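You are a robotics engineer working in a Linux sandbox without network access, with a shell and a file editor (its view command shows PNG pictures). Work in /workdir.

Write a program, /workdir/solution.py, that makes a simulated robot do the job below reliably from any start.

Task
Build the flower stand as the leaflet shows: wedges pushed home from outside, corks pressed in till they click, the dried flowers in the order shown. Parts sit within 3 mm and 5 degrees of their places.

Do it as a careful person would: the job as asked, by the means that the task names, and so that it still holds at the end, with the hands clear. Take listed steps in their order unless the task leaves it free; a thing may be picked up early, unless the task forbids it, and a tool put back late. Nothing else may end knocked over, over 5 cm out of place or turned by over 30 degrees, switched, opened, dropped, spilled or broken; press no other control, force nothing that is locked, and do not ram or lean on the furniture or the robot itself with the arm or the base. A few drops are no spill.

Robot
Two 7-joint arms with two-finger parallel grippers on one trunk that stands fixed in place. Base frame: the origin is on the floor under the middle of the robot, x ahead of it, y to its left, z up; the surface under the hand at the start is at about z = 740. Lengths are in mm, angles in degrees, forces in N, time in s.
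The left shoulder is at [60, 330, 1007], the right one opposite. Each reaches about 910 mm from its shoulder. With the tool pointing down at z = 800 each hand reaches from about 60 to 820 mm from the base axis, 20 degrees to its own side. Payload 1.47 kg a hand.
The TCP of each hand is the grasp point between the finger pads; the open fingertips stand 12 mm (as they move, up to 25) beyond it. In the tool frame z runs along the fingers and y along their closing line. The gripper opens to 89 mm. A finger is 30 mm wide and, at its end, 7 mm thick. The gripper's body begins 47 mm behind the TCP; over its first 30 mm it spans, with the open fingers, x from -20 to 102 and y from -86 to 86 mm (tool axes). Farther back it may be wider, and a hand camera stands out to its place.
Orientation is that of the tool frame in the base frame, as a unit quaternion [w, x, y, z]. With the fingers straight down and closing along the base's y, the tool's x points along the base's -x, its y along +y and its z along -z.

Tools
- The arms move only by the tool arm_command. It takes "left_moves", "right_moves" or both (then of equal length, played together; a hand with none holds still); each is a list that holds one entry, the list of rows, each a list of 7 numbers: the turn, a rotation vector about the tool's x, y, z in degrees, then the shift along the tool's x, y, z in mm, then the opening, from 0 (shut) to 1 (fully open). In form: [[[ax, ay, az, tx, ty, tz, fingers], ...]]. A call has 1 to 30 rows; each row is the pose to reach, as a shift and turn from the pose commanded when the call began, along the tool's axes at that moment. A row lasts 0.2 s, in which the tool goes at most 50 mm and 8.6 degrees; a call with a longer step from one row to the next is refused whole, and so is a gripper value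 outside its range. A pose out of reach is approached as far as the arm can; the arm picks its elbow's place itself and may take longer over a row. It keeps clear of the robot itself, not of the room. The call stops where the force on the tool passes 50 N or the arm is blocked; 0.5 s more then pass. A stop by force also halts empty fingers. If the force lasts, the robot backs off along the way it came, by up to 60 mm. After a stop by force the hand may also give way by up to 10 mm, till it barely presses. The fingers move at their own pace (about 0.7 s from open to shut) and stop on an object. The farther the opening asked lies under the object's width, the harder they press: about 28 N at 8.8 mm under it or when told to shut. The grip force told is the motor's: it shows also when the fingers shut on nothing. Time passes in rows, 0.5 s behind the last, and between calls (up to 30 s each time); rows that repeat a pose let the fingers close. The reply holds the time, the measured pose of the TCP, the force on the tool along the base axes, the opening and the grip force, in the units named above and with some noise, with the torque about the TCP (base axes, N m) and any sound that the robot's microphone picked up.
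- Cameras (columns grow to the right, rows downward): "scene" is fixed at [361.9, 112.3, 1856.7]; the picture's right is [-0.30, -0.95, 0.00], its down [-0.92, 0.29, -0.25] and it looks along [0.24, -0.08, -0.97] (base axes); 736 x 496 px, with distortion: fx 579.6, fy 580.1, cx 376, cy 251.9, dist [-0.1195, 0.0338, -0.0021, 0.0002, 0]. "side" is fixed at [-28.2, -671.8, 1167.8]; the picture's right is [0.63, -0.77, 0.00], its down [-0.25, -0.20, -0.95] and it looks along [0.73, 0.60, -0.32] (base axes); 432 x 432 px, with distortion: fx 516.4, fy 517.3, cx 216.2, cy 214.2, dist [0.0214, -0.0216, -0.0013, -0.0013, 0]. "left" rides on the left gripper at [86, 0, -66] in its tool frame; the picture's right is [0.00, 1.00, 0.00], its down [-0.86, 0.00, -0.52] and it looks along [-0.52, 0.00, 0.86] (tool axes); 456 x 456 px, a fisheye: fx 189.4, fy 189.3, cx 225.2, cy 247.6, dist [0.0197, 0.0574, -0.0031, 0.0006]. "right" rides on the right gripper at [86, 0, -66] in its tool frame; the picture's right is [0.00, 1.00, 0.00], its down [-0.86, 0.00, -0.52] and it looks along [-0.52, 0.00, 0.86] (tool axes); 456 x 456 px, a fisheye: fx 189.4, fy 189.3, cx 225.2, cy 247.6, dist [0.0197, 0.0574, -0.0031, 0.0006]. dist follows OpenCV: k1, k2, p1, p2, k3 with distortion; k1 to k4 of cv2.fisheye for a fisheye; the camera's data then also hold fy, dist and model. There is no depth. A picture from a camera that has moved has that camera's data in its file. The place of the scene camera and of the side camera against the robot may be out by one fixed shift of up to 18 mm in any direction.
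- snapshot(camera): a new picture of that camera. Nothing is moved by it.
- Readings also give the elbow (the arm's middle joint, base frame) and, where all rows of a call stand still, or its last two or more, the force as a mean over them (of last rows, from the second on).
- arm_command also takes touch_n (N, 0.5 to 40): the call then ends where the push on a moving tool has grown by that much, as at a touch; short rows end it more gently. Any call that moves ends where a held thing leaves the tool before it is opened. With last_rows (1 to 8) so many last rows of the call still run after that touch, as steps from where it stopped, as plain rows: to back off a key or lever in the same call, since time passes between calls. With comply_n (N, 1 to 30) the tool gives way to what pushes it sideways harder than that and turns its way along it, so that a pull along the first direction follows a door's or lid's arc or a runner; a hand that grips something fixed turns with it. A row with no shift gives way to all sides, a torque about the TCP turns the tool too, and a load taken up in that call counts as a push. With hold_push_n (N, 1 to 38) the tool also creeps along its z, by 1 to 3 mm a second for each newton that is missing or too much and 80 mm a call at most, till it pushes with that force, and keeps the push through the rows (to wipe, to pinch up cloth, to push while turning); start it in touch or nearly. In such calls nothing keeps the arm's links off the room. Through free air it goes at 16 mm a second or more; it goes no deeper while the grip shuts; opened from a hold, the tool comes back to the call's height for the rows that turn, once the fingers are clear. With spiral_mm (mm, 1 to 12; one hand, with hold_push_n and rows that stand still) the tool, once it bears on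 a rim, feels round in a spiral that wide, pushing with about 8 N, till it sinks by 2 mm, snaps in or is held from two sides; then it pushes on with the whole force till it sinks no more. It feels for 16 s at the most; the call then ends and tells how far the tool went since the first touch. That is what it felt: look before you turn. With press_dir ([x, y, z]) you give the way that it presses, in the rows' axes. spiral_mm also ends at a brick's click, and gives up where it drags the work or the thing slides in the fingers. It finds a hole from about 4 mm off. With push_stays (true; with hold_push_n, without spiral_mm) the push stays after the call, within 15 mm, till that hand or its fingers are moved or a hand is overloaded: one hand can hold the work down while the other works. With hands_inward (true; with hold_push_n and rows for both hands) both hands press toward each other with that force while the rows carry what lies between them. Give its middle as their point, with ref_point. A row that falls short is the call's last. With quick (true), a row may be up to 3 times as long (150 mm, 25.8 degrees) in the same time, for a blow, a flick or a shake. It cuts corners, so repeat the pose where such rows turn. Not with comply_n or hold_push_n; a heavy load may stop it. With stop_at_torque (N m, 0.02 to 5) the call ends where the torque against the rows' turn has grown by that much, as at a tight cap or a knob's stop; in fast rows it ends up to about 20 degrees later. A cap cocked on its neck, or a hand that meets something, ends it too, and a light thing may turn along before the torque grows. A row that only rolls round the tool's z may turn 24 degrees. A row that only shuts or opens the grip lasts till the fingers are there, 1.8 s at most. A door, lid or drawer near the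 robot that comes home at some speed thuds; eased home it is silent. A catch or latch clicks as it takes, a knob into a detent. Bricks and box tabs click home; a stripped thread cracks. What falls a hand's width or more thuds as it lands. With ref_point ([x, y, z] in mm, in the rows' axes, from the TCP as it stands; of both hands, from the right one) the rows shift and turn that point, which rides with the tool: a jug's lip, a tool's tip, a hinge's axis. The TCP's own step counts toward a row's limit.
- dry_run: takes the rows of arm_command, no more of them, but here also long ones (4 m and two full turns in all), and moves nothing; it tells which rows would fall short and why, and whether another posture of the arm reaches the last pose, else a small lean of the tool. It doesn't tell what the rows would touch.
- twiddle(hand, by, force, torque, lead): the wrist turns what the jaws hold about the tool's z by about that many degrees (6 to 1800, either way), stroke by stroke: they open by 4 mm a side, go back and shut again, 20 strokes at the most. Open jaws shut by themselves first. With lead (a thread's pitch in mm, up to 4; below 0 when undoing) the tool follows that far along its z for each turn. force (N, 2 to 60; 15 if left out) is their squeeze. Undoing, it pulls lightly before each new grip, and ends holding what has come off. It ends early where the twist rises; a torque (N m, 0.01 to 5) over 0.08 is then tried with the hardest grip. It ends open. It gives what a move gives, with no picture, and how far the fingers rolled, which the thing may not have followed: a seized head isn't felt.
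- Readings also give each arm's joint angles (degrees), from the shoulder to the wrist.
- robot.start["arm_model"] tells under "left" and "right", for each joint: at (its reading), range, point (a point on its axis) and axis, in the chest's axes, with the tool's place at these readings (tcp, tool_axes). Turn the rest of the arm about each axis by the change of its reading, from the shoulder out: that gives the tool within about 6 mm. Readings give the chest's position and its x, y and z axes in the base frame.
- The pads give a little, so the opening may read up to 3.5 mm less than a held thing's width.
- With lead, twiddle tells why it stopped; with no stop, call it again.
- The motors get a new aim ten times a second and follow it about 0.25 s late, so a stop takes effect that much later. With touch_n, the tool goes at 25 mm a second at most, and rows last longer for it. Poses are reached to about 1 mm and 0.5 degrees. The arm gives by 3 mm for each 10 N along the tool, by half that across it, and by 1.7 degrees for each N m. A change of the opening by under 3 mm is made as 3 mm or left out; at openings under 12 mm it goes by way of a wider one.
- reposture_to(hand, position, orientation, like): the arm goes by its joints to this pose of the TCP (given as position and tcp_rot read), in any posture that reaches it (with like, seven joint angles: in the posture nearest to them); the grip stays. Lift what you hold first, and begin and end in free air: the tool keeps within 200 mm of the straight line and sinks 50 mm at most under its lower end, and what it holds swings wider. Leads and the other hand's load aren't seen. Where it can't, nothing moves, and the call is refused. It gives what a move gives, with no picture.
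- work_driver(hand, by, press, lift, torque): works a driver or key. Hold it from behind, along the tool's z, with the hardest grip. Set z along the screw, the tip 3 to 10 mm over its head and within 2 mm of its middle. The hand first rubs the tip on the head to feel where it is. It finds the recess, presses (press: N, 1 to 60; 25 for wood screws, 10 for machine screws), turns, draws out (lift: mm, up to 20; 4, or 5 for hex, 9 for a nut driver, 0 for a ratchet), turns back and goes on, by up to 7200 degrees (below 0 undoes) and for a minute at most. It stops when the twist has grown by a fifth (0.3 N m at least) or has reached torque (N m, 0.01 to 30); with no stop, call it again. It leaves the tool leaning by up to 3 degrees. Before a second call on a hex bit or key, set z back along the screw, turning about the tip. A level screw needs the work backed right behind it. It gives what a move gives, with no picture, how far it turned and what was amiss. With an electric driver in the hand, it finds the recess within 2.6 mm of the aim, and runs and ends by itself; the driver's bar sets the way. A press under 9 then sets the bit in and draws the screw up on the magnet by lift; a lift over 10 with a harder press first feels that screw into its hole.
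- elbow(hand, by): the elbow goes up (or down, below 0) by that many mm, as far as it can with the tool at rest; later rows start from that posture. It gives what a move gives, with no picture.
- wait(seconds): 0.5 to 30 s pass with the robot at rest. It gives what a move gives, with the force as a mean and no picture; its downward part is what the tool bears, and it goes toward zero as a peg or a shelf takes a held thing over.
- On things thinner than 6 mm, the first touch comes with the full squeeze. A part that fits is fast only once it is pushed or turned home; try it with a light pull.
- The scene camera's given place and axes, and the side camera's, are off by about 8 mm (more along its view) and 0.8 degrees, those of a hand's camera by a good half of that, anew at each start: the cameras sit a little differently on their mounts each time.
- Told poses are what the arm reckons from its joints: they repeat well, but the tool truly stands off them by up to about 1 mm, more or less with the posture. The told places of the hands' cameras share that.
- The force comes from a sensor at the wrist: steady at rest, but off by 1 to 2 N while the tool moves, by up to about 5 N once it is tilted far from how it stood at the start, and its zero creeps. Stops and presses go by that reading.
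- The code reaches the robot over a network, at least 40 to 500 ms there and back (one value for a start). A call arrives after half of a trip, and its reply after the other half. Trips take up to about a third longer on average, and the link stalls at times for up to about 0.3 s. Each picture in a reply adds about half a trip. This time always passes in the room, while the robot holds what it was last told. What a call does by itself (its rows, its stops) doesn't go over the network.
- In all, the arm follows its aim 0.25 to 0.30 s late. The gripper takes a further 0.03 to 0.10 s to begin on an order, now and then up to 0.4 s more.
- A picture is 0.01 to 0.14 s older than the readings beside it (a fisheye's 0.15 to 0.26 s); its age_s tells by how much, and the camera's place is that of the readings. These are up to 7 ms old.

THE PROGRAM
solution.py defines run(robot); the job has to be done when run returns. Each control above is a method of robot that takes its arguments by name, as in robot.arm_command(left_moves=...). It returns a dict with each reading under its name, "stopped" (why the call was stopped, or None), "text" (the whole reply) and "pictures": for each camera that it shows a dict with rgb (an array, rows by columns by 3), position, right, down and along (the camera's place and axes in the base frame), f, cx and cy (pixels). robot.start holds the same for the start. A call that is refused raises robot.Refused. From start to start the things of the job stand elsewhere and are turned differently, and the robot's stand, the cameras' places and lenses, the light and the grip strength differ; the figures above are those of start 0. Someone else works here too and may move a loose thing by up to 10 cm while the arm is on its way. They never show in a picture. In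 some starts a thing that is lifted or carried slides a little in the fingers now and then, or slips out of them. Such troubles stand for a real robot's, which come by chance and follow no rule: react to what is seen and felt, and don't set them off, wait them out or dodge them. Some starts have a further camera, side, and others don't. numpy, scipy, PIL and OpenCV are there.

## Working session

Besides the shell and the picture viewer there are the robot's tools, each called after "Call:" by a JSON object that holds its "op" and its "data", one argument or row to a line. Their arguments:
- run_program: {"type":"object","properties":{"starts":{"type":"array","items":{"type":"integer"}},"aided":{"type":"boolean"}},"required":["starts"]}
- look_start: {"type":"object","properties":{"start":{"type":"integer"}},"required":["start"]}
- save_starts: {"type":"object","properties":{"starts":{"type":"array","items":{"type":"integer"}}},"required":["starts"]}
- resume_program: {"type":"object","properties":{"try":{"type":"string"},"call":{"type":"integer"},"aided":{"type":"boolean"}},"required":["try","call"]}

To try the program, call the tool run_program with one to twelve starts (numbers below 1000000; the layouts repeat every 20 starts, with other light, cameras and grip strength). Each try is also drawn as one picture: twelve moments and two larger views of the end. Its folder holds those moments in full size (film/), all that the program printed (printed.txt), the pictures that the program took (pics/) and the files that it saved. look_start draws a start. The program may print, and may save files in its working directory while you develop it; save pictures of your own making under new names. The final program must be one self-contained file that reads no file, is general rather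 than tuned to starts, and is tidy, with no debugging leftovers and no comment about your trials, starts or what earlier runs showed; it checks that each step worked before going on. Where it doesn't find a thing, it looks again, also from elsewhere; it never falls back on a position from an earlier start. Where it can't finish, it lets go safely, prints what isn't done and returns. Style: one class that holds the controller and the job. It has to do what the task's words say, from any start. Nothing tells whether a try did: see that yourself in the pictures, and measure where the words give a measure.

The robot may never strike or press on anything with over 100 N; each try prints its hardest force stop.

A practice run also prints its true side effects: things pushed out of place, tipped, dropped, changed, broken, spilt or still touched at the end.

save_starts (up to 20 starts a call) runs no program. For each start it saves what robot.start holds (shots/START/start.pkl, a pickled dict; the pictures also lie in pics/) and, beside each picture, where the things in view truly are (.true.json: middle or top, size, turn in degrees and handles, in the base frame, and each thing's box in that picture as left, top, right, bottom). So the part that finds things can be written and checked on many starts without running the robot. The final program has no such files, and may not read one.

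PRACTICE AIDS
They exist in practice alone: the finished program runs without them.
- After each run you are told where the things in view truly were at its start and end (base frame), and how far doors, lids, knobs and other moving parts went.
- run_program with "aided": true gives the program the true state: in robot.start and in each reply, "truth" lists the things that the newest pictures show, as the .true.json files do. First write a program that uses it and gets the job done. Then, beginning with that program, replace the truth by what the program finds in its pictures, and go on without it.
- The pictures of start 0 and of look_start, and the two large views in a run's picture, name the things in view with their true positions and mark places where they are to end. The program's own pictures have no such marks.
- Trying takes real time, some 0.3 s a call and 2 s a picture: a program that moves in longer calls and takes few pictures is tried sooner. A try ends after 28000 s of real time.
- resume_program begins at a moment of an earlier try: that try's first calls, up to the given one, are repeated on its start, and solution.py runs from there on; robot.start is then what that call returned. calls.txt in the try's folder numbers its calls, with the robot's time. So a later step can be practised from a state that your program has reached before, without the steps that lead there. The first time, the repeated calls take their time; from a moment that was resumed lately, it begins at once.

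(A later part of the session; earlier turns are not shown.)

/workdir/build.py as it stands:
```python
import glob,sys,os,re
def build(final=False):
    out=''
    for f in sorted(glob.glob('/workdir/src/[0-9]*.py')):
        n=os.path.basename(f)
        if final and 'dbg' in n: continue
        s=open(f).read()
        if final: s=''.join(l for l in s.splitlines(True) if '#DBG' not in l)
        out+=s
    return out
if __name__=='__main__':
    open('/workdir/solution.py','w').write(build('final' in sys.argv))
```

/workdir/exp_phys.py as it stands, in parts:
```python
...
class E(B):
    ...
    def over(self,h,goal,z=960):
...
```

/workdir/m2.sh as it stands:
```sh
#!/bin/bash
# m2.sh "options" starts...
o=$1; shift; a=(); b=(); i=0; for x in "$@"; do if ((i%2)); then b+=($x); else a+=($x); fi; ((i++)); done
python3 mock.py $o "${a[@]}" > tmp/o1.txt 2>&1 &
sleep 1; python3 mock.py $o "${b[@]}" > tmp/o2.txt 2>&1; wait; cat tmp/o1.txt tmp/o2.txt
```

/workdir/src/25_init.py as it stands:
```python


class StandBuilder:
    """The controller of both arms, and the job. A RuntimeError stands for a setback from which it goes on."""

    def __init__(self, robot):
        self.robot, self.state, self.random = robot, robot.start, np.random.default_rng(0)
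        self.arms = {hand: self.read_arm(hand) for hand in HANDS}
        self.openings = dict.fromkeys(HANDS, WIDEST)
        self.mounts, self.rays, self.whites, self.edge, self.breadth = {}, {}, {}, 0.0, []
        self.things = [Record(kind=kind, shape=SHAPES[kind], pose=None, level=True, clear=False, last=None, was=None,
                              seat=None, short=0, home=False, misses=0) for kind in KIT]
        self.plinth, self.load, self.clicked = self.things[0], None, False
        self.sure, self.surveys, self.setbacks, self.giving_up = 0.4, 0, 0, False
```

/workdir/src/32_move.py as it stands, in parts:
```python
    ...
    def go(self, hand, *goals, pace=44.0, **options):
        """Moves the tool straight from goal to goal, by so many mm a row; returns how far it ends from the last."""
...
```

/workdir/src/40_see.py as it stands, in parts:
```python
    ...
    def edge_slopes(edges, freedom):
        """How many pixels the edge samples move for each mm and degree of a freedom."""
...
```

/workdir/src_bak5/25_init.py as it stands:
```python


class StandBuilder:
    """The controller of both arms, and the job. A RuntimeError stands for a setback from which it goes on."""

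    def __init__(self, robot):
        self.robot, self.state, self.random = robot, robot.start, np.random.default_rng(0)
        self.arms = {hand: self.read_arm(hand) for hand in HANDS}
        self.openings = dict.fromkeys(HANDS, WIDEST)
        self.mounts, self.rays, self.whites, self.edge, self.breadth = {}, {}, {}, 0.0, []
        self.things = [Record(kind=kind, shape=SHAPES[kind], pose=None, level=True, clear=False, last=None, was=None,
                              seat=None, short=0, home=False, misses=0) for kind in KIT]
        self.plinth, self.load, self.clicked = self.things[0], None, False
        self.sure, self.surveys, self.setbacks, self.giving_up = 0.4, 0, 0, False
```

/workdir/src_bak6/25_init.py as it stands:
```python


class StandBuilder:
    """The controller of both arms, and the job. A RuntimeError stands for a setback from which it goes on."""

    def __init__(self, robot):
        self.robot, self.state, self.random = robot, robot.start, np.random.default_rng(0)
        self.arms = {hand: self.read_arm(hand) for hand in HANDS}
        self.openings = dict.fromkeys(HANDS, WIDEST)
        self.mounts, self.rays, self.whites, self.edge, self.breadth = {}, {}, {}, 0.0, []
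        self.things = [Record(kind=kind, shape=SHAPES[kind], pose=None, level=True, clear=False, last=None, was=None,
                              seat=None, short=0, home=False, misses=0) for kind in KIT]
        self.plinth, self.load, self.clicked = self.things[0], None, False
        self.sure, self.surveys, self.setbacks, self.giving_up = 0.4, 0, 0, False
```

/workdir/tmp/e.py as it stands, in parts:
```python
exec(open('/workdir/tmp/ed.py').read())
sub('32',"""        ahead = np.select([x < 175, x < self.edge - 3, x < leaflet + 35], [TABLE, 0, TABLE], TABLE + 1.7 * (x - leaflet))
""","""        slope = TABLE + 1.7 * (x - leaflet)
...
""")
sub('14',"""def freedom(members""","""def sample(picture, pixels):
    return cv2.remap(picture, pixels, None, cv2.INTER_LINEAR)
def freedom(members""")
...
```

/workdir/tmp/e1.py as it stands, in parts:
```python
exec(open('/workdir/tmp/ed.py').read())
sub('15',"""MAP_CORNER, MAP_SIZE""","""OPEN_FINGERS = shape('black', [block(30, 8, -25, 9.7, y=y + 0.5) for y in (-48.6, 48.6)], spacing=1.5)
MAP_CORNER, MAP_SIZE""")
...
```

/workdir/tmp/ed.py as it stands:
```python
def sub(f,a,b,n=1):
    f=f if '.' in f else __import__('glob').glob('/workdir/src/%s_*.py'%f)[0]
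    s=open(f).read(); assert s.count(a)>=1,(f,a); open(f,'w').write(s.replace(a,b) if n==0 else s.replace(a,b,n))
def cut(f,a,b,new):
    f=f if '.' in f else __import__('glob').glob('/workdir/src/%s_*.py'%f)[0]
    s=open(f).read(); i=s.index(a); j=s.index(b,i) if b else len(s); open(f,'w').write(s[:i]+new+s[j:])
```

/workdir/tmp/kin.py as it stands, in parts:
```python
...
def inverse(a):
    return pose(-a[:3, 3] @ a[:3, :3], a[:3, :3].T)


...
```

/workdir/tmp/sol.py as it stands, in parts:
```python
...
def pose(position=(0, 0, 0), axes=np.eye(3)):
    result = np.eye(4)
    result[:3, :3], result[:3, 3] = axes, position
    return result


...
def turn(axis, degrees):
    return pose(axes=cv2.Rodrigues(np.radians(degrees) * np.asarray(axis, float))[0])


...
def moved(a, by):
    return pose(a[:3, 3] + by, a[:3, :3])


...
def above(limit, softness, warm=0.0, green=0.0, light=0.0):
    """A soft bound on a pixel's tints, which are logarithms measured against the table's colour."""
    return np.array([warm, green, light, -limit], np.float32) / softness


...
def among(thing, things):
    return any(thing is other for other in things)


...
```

```bash
cd /workdir; python3 - <<'E'
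s=open('tmp/e.py').read()
i=s.index("sub('14'")
s="exec(open('/workdir/tmp/ed.py').read())\n"+s[i:].replace("sub('14'","sub('15'")
s+='''
sub('40',"""        spread = np.concatenate([freedom.spread for freedom in freedoms])""","""        spread = np.concatenate([free.spread for free in freedoms])""")
sub('40',"""[self.edge_slopes(edges, freedom) for freedom in freedoms]""","""[self.edge_slopes(edges, free) for free in freedoms]""")
cut('40',"            for freedom, twist in zip","        return samples\\n","""            for free, twist in zip(freedoms, change.reshape(-1, 6)):
                motion = pose(twist[:3]) @ turn(twist[3:], 1)
                free.motion = free.motion @ motion
                for member in free.members:
                    frame = member.pose if free.frame is None else free.frame
                    member.pose = frame @ motion @ inverse(frame) @ member.pose
                if free.frame is not None:
                    free.frame = moved(free.frame, free.frame[:3, :3] @ twist[:3])
""")
sub('40',"def edge_slopes(edges, freedom):","def edge_slopes(edges, free):")
sub('40',"""            if among(member, freedom.members):
                frame = member.pose if freedom.frame is None else freedom.frame""","""            if among(member, free.members):
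                frame = member.pose if free.frame is None else free.frame""")
sub('60',"above, dipped, goal = (","over, dipped, goal = (")
sub('60',"self.go(hand, above, pace=5)","self.go(hand, over, pace=5)")
sub('60',"(above[2, 3] + 7","(over[2, 3] + 7")
s=open('/workdir/src/30_arm.py').read().rstrip('\\n')+'\\n'; open('/workdir/src/30_arm.py','w').write(s)
'''
open('tmp/e.py','w').write(s)
E
python3 tmp/e.py; python3 tmp/lint.py; sed -n 1,200p mock.py
```

```text
blank     # ------------------------------------------------------------ kinematics
once: ['run', '__init__']
2105 lines
"""kinematic mock.  usage: mock.py [fast] [trouble] starts..."""
import sys,os,pickle,time,types,copy,traceback
os.environ['OMP_NUM_THREADS']=os.environ['OPENBLAS_NUM_THREADS']='1'
sys.path.insert(0,'/workdir')
import numpy as np,cv2,build
cv2.setNumThreads(1)
np.set_printoptions(suppress=True,linewidth=200,precision=2)
S=types.ModuleType('S'); src=build.build(); fn=f'/workdir/tmp/sol{os.getpid()}.py'; open('/workdir/tmp/sol.py','w').write(src); exec(compile(src,'/workdir/tmp/sol.py','exec'),S.__dict__)
globals().update({k:v for k,v in vars(S).items() if not k.startswith('_')})
RGB=dict(oak=(190,148,95),walnut=(85,62,52),glass=(140,153,140),slate=(72,80,88),purple=(95,72,140),yellow=(215,175,35),crimson=(150,30,60),cream=(200,195,168))
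def fine_solids(k):
    m=SHAPES[k]
    if k in FLOWERS:
        L=m.radius; h=L-m.neck; w=2*m.corners[:,0].max(); z=np.linspace(-1,1,11)
        return np.array([rod(3,0,m.neck)]+[rod(w*np.sqrt(1-((a+b)/2)**2),m.neck+h/2*(1+a),m.neck+h/2*(1+b)) for a,b in zip(z,z[1:])],float)
    if k=='wedge': return np.array([block(14,6,0,20,x=7)]+[block(4,6,0,10+x/8,x=x) for x in range(-22,0,4)],float)
    if k=='post': return np.array([block(16,30,0,72),block(16,42,16,36),block(16,27,72,74),block(16,20,72,105.7),block(16,16,105,108)],float)
    if k=='tube': return np.array([rod(25,9,92),rod(22.5,4.5,9),rod(17,1,4.5),rod(11,0,1)],float)
    if k=='cork': return np.array([rod(28,0,11),rod(21,-7,0),rod(18.5,-10,-7)],float)
    return m.solids
FINE={k:fine_solids(k) for k in SHAPES}
def in_hole(k,p):
    x,y,z=p.T
    if k=='plinth': return (z>21.9)&((abs(abs(x)-104)<8.15)&(abs(y-18)<15.15)|(abs(x)<28.8)&(abs(y+38)<2.5))
    if 'rail' in k and 'tray' not in k: return (z>9.9)&((abs(abs(x)-104)<8.4)&(abs(y)<(15.3 if 'dark' in k else 10.2))|(np.hypot(abs(abs(x)-44)-22,y)<12.7))
    if k=='post': return (abs(x)>7.9)&(abs(y)<3.4)&(z>84)&(z<94.7)
    if k=='cork': return (z>10.9)&(np.hypot(x,y)<6.15)
    if k=='parts tray': 
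        yy=abs(abs(y)-56)-28; return (z>19.9)&(np.hypot(x+35,yy)<9.75)|(z>38.9)&(np.hypot(x-35,yy)<12.9)
    return np.zeros(len(p),bool)
TOL=dict(post=1.0,wedge=.6,tube=1.5,cork=2.5,sign=1.0,**{'dark rail':2.5,'pale rail':2.5},**{f:4.5 for f in FLOWERS})
def inside(solids,p,m):
    out=np.zeros(len(p),bool)
    for s in solids:
        d=abs(p-s[:3]); h=s[3:6]+m; i=(d<h).all(1)
        if s[6]: i&=np.hypot(d[:,0],d[:,1])<h[0]
        out|=i
    return out
def world(s):
    return [Record(kind=k,shape=SHAPES[k],pose=p,level=l,seat=None,home=False) for k,p,l in pickle.load(open(f'/workdir/tmp/world{s}.pkl','rb'))]
class Mock:
    class Refused(Exception): pass
    def __init__(s,n,fast,trouble):
        s.rng=np.random.default_rng(n); s.fast=fast; s.trouble=trouble; s.warn=[]
        s.start=pickle.load(open(f'/workdir/shots/{n%20}/start.pkl','rb')); s.k=StandBuilder(s); s.k.edge=s.edge=452. if n%20 in (2,10,17) else 400.; s.things=world(n%20); s.k.breadth=[y for t in s.things for y in carry(t.pose,t.shape.corners)[:,1]]; s.ground=s.k.relief([])[0]; s.plinth=s.things[0]
        s.T={h:s.k.tool(h) for h in HANDS}; s.q={h:s.k.joints(h) for h in HANDS}; s.w={h:88.8 for h in HANDS}; s.held=None; s.t=0; s.cpu=time.process_time(); s.used=0
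        s.lens={h:dict(s.start['pictures'][h]) for h in HANDS}; s.mount={}; s.true={}; s.rays={}
        for h in HANDS:
            s.k.take_view(h,s.lens[h]); s.mount[h]=s.k.mounts[h]; s.true[h]=s.mount[h]@pose(s.rng.normal(size=3)*2.5*(not fast))@turn(s.rng.normal(size=3)*.3*(not fast),1)
            l=s.lens[h]; px=np.stack(np.meshgrid(np.arange(456.),np.arange(456.)),-1); fl=(px-(l['cx'],l['cy']))/(l['f'],l['fy']); A=np.linspace(0,1.5,300)
            a=np.interp(norm(fl),A*np.polyval([*l['dist'][::-1],1],A**2),A)[...,None]; s.rays[h]=np.concatenate([unit(fl)*np.sin(a),np.cos(a)],-1).reshape(-1,3).astype(np.float32)
        s.start['pictures']={h:s.picture(h) for h in HANDS}; s.snapf=s.rng.uniform(14,44)
        s.victims=list(s.rng.choice(s.things[:3]+s.things[5:7]+s.things[11:21],2,replace=False)) if trouble else []
    def note(s,*a):
        m=' '.join(map(str,a)); s.b.log('MOCK',m)
        if 'load/table' not in m and not any('gripper/'+t.kind in m and t.seat is not None for t in s.things if t.kind in ('wedge','post',*FLOWERS)): s.warn.append('%.0f '%s.t+m)
    def picture(s,h):
        c=s.T[h]@s.mount[h]; l=dict(s.lens[h],position=c[:3,3],right=c[:3,0],down=c[:3,1],along=c[:3,2])
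        if s.fast: return l
        c=s.T[h]@s.true[h]; e=c[:3,3]; R=s.rays[h]@c[:3,:3].T.astype(np.float32); D=(TABLE-e[2])/np.minimum(R[:,2],-1e-3); off=e[0]+D*R[:,0]<s.edge
        im=np.where(off[:,None],np.float32([110,85,62]),np.float32([168,168,166])); D[off]=1e5
        g=Record(kind='g',pose=s.T[h],shape=gripper_shape(round(s.w[h])))
        for t in s.things+[g]:
            to=carry(t.pose,t.shape.middle)-e; near=np.flatnonzero(to@to-(t.shape.radius+4)**2<np.maximum(R@to.astype(np.float32),0)**2)
            if not len(near): continue
            o=carry(inverse(t.pose),e); r=R[near]@t.pose[:3,:3]
            for j,so in enumerate(FINE.get(t.kind,g.shape.solids[:8])):
                tt=so[:3]-o; m=np.flatnonzero(tt@tt-so[3:6]@so[3:6]<np.maximum(r@tt,0)**2)
                d=first_hit([so],o,r[m],0); k=d<D[near[m]]; m=m[k]; d=d[k]
                if not len(m): continue
                p=o+r[m]*d[:,None]; u=(p-so[:3])/so[3:6]; n=np.sign(u)*(abs(u)>=abs(u).max(1,keepdims=True))
                if so[6]: n=np.where(abs(u[:,2:])>.999,n*Z,unit(u*(1,1,0)))
                if t.kind in FLOWERS and j: n=unit(p-(0,0,(t.shape.neck+t.shape.radius)/2))
                sh=.72+.3*(n@t.pose[:3,:3].T@np.array([-.35,.3,.88])); sh=sh*np.where(in_hole(t.kind,p),.4,1)
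                col=(35,35,35) if t is g else (110,120,70) if t.kind in FLOWERS and not j else RGB[t.shape.colour]
                im[near[m]]=sh[:,None]*col; D[near[m]]=d
        im=cv2.GaussianBlur(im.reshape(456,456,3).astype(np.float32),(0,0),.7)+s.rng.normal(size=(456,456,1))*1.5
        l['rgb']=np.clip(im,0,255).astype(np.uint8); return l
    def tick(s,dt):
        s.t+=dt
    def enter(s):
        d=time.process_time()-s.cpu; s.used+=d; s.t+=d
    def truth(s):
        N={'plinth':'stand plinth','post':'stepped post','tube':'glass tube','sign':'slate sign',**{f:f+' stem' for f in FLOWERS}}
        return [dict(name=N.get(t.kind,t.kind),centre=carry(t.pose,(t.shape.corners.min(0)+t.shape.corners.max(0))/2),yaw=heading(t.pose[:,0]),tilt=np.degrees(np.arccos(np.clip(t.pose[2,2],-1,1)))) for t in s.things]
    def snapshot(s,camera):
        s.enter(); s.t+=.4; o=dict(pictures={camera:s.picture(camera)},truth=s.truth()); s.cpu=time.process_time(); return o
    def reply(s,stopped=None,**more):
        o=dict(stopped=stopped,time=s.t,**more)
        for h in HANDS:
            o.update({h+'_position':s.T[h][:3,3].round(1).tolist(),h+'_tcp_rot':np.roll(Rotation.from_matrix(s.T[h][:3,:3]).as_quat(),1).round(4).tolist(),h+'_wrist_force':[0,0,0],h+'_grip_width':round(s.w[h],1),h+'_joint angles':s.q[h].round(1).tolist()})
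        s.k.state=o; s.cpu=time.process_time(); return o
    def stand(s): return [s.plinth]+[t for t in s.things if t.seat is not None]
    def near_seat(s,t,P):
        if t.kind not in STEPS: return None
        st=STEPS[t.kind]; u=unit(st.entry)
        for k,seat in enumerate(st.seats):
            if any(o.seat==k and o.kind==t.kind and o is not t for o in s.things): continue
            off=inverse(s.plinth.pose@seat)@P; a=off[:3,3]@u
            if t.kind in FLOWERS:
                foot=off[:3,3]+off[:3,2]*max(0,100-a)
                if -5<a<115 and norm(foot[:2])<4.5 and off[2,2]>.99: return k,a,norm(foot[:2])
                continue
            sy=t.shape.symmetries[np.argmax([np.trace((off@y)[:3,:3]) for y in t.shape.symmetries])]; off=off@sy
            if len(t.shape.symmetries)>2: e=norm(off[:2,3])+(off[2,2]<.997)*9
            elif t.kind=='wedge': e=max(abs(carry(off,(-24,0,0))[1]),abs(off[2,3]-a*u[2])-1)+(norm(turn_between(off,pose()))>5)*9
            else: c=t.shape.corners[t.shape.corners[:,2]<1]; e=abs(carry(off,c)-c)[:,:2].max()+(off[2,2]<.997)*9
            if -5<a<norm(st.entry)+5 and e<TOL[t.kind]+(t.kind=='wedge' and a<15): return k,a,e
    def contact(s,h,T,w):
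        g=carry(T,bare(round(w))); H=s.held if s.held and s.held.hand==h else None; clouds=[('gripper',g,H.all if H else [])]
        if H and not H.drag:
            P=T@H.rel; t=H.all[0]; skip=[t]; ns=s.near_seat(t,P)
            if ns:
                skip+=s.stand()
                if ns[1]<-.2: return 'seat'
            if norm((P-H.origin)[:2,3])<3: skip+=H.touching
            clouds.append(('load',carry(P,t.shape.cloud[::3]),skip))
        if H and H.drag: clouds.append(('plinth',carry(T@H.rel@inverse(H.origin)@H.plinth,s.plinth.shape.cloud[::9])+Z,H.all))
        for name,c,skip in clouds:
            if ((c[:,2]<TABLE-.3)&(c[:,0]>s.edge)).any(): return name+'/table'
            if name!='plinth' and (c[:,2]<s.ground.ravel()[cells(c)]-1).any(): return name+'/ground'
            if ((c[:,0]>s.edge+480)&(c[:,2]<TABLE+1.7*(c[:,0]-s.edge-460))).any(): return name+'/leaflet'
            lo,hi=c.min(0),c.max(0)
            for t in s.things:
                m=carry(t.pose,t.shape.middle)
                if among(t,skip) or (m<lo-t.shape.span).any() or (m>hi+t.shape.span).any(): continue
                if inside(FINE[t.kind],carry(inverse(t.pose),c[norm(c-m)<t.shape.span+1]),-.35).any(): return name+'/'+t.kind
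    def set(s,h,T):
        s.T[h]=T; H=s.held
        if H and H.hand==h:
            M=T@H.rel@inverse(H.all[0].pose)
            for t in H.all: t.pose=M@t.pose
        for v in s.victims:
            if v.seat is None and not(H and among(v,H.all)) and norm(carry(v.pose,v.shape.middle)-T[:3,3])<130 and (v is s.plinth or abs(carry(v.pose,v.shape.corners)[:,2].min()-TABLE)<1) and not H:
                s.victims=[o for o in s.victims if o is not v]; G=s.stand() if v is s.plinth else [v]; free=s.k.free_table([t for t in s.things if not among(t,G)])
                for _ in range(200):
                    M=about(carry(v.pose,v.shape.middle),pose(np.r_[s.rng.uniform(-70,70,2),0])@turn(Z,s.rng.uniform(-30,30)))
                    if free[cells(carry(M@v.pose,v.shape.cloud[::5]))].min()>15:
                        for t in G: t.pose=M@t.pose
                        s.note('moved',v.kind); break
                break
    def drop(s,t):
        m=t.shape; ups=(m.rests[:,None]@m.symmetries)[...,2,:3].reshape(-1,3)
        if len(m.symmetries)>2: ups=(m.rests@turn(Z,180-heading(t.pose[2])))[:,2,:3]
        up=ups[np.argmax(ups@t.pose[2,:3])]
        if t.kind in('tube',*FLOWERS): up=ups[1]
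        t.pose=about(carry(t.pose,m.middle),tip_onto(t.pose[:3,:3]@up,Z))@t.pose; t.pose=moved(t.pose,Z*(TABLE-carry(t.pose,m.corners)[:,2].min())); t.level=True
        free=s.k.free_table([o for o in s.things if o is not t])
        for r in np.linspace(0,200,400):
            P=moved(t.pose,np.r_[s.rng.normal(size=2)*r,0])
            if free[cells(carry(P,m.cloud[::3]))].min()>3: t.pose=P; break
    def fingers(s,h,w):
        T=s.T[h]; H=s.held if s.held and s.held.hand==h else None
        if H:
            if w<=s.w[h]: return
            s.held=None; t=H.all[0]
            if H.drag: s.plinth.pose=moved(s.plinth.pose,Z*(TABLE-s.plinth.pose[2,3]))
            else:
                ns=s.near_seat(t,t.pose)
                if ns:
                    t.seat=ns[0]; t.home=False; t.pose=s.plinth.pose@STEPS[t.kind].seats[ns[0]]@shift(ns[1]*(t.kind=='wedge'))
                    if t.kind in FLOWERS: t.pose=t.pose@turn(X,1.5)
                    if t.kind=='wedge' and ns[1]>16: t.seat=None; s.drop(t); s.note('wedge fell')
                else:
                    low=carry(t.pose,t.shape.corners)[:,2].min()-TABLE
                    if low>8: s.note('dropped',t.kind,round(low))
                    s.drop(t)
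        elif w<s.w[h]-1:
            got=[]
            for t in s.things:
                p=carry(inverse(T)@t.pose,t.shape.cloud); k=(abs(p[:,0])<15)&(abs(p[:,1])<s.w[h]/2+.5)&(p[:,2]<fingertip(np.minimum(2*abs(p[:,1]),88)))&(p[:,2]>-20)
                if k.any() and abs(p[k,1]).max()>w/2: got.append((t,p[k]))
            kinds=sorted(t.kind for t,_ in got)
            if kinds==['post','wedge']:
                t=[t for t,_ in got if t.kind=='wedge'][0]; t.home=True; t.pose=s.plinth.pose@STEPS['wedge'].seats[t.seat]; w=30
            elif got:
                if len(got)>1: s.note('gripped several',kinds)
                t,p=max(got,key=lambda g:len(g[1])); rel=inverse(T)@t.pose; c=p.mean(0); loc=carry(inverse(rel),p)
                if len(t.shape.symmetries)<3: a=rel[:3,np.argmax(abs(rel[1,:3]))]; a=a*np.sign(a[1]); rel=about(c,tip_onto(a,Y))@rel
                else: a=rel[:3,2]; rel=about(c,tip_onto(a,unit(a*(1,0,1))))@rel
                y=carry(rel,loc)[:,1]; w=np.ptp(y); rel=shift(y=-(y.max()+y.min())/2)@rel; drag=t.seat is not None and t.kind=='post' and not any(o.seat is not None and 'rail' in o.kind for o in s.things)
                touching=[o for o in s.things if o is not t and inside(FINE[o.kind],carry(inverse(o.pose),carry(t.pose,t.shape.cloud)),2).any()]
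                s.held=Record(hand=h,all=[t]+[o for o in s.stand() if o is not t]*drag,rel=rel,drag=drag,origin=t.pose,touching=touching,plinth=s.plinth.pose)
                if not drag: t.seat=None
                s.set(h,T)
        s.w[h]=w
    def arms(s,h):
        s.k.state=dict(s.k.state,**{other_hand(h)+'_joint angles':s.q[other_hand(h)]}); d=s.k.nearness(h,s.q[h][None])[0]
        if d<150: return 'arms %.0f'%d
        if s.k.arm_room(s.ground,h,s.q[h][None])[0]<0: return 'forearm/table'
    def arm_command(s,touch_n=None,hold_push_n=None,press_dir=None,spiral_mm=None,**kw):
        s.enter(); (key,rows),=kw.items(); h=key[:-6]; rows=np.array(rows[0]); assert 1<=len(rows)<=30 and (rows[:,6]>=0).all() and (rows[:,6]<=1).all()
        start=s.T[h]; P=[start]+[start@pose(r[3:6])@turn(r[:3],1) for r in rows]; stopped=None; more={}; seen=set(); s.t+=.9
        for a,b in zip(P,P[1:]):
            if apart(a,b)>50 or norm(turn_between(a,b))>8.6: s.note('REFUSED step'); s.cpu=time.process_time(); raise s.Refused('step')
        if not s.fast or 1: P=[start]+[moved(p,s.rng.normal(size=3)*.15) for p in P[1:]]
        if hold_push_n:
            H=s.held; s.t+=1.5
            if spiral_mm and H:
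                s.t+=8; t=H.all[0]; s.note('spiral',t.kind)
```

```bash
cd /workdir; pkill -f mock.py; python3 - <<'E'
s=open('/workdir/src/25_init.py').read().rstrip('\n')+'\n\n'; open('/workdir/src/25_init.py','w').write(s)
E
python3 tmp/lint.py; time ./m2.sh "" 12 14 | grep -v '^ *$'
```

```text
once: ['run', '__init__']
2104 lines
The flower stand is built.
== 12: sim 1495s cpu 166 real 205 calls 603 missing [] parks 7
    656 dropped wedge 9 | 779 HIT pushes stand [ 569. -221.  864.] | 788 HIT pushes stand [ 569. -218.  866.]
    244.7 the post is not in its seat | 629.5 there is no clear way
The flower stand is built.
== 14: sim 1153s cpu 100 real 138 calls 484 missing [] parks 0
    120 spiral post | 121 HIT load/plinth [606. 194. 855.] | 122 HIT load/plinth [606. 194. 855.] | 122 dropped post 9 | 216 HIT load/plinth [543.  -2. 848.]
    123.5 the post is not in its seat | 216.8 the post is not in its seat | 1055.6 the sign is not where it was
real	3m26.350s
user	5m37.473s
sys	0m4.241s
```

```bash
cd /workdir; time ./m2.sh fast 4 5 6 7 8 9 10 11 | grep -v '^ *$'
```

```text
The flower stand is built.
== 4: sim 821s cpu 51 real 67 calls 368 missing [] parks 1
The flower stand is built.
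== 6: sim 1047s cpu 95 real 114 calls 450 missing [] parks 4
    304 OPEN HIT gripper/table | 362 OPEN HIT gripper/table | 362 HIT gripper/table [674.  69. 767.] | 430 HIT gripper/table [702. -49. 767.] | 430 OPEN HIT gripper/table
The flower stand is built.
== 8: sim 921s cpu 51 real 67 calls 411 missing [] parks 2
The flower stand is built.
== 10: sim 835s cpu 45 real 59 calls 383 missing [] parks 1
The flower stand is built.
== 5: sim 1246s cpu 112 real 133 calls 516 missing [] parks 5
    265 OPEN HIT gripper/table | 265 HIT gripper/table [465. 407. 767.]
The flower stand is built.
== 7: sim 1259s cpu 104 real 124 calls 512 missing [] parks 5
The flower stand is built.
== 9: sim 1255s cpu 92 real 109 calls 517 missing [] parks 6
    359 OPEN HIT gripper/table | 359 HIT gripper/table [723. 134. 767.] | 412 OPEN HIT gripper/table | 413 HIT gripper/table [669.  63. 767.] | 510 fell short left [585. 147. 960.] [-21.  20.  46.  97. -15.  69. 166.]
The flower stand is built.
== 11: sim 955s cpu 55 real 66 calls 415 missing [] parks 2
real	7m13.405s
user	11m59.587s
sys	0m12.389s
```

```bash
cd /workdir; python3 build.py; python3 -c "import ast;ast.parse(open('solution.py').read())"; rm -rf src_bak6; cp -r src src_bak6; df -h /workdir | tail -1
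```

```text
/dev/vda        252G  2.5G   79G   3% /
```

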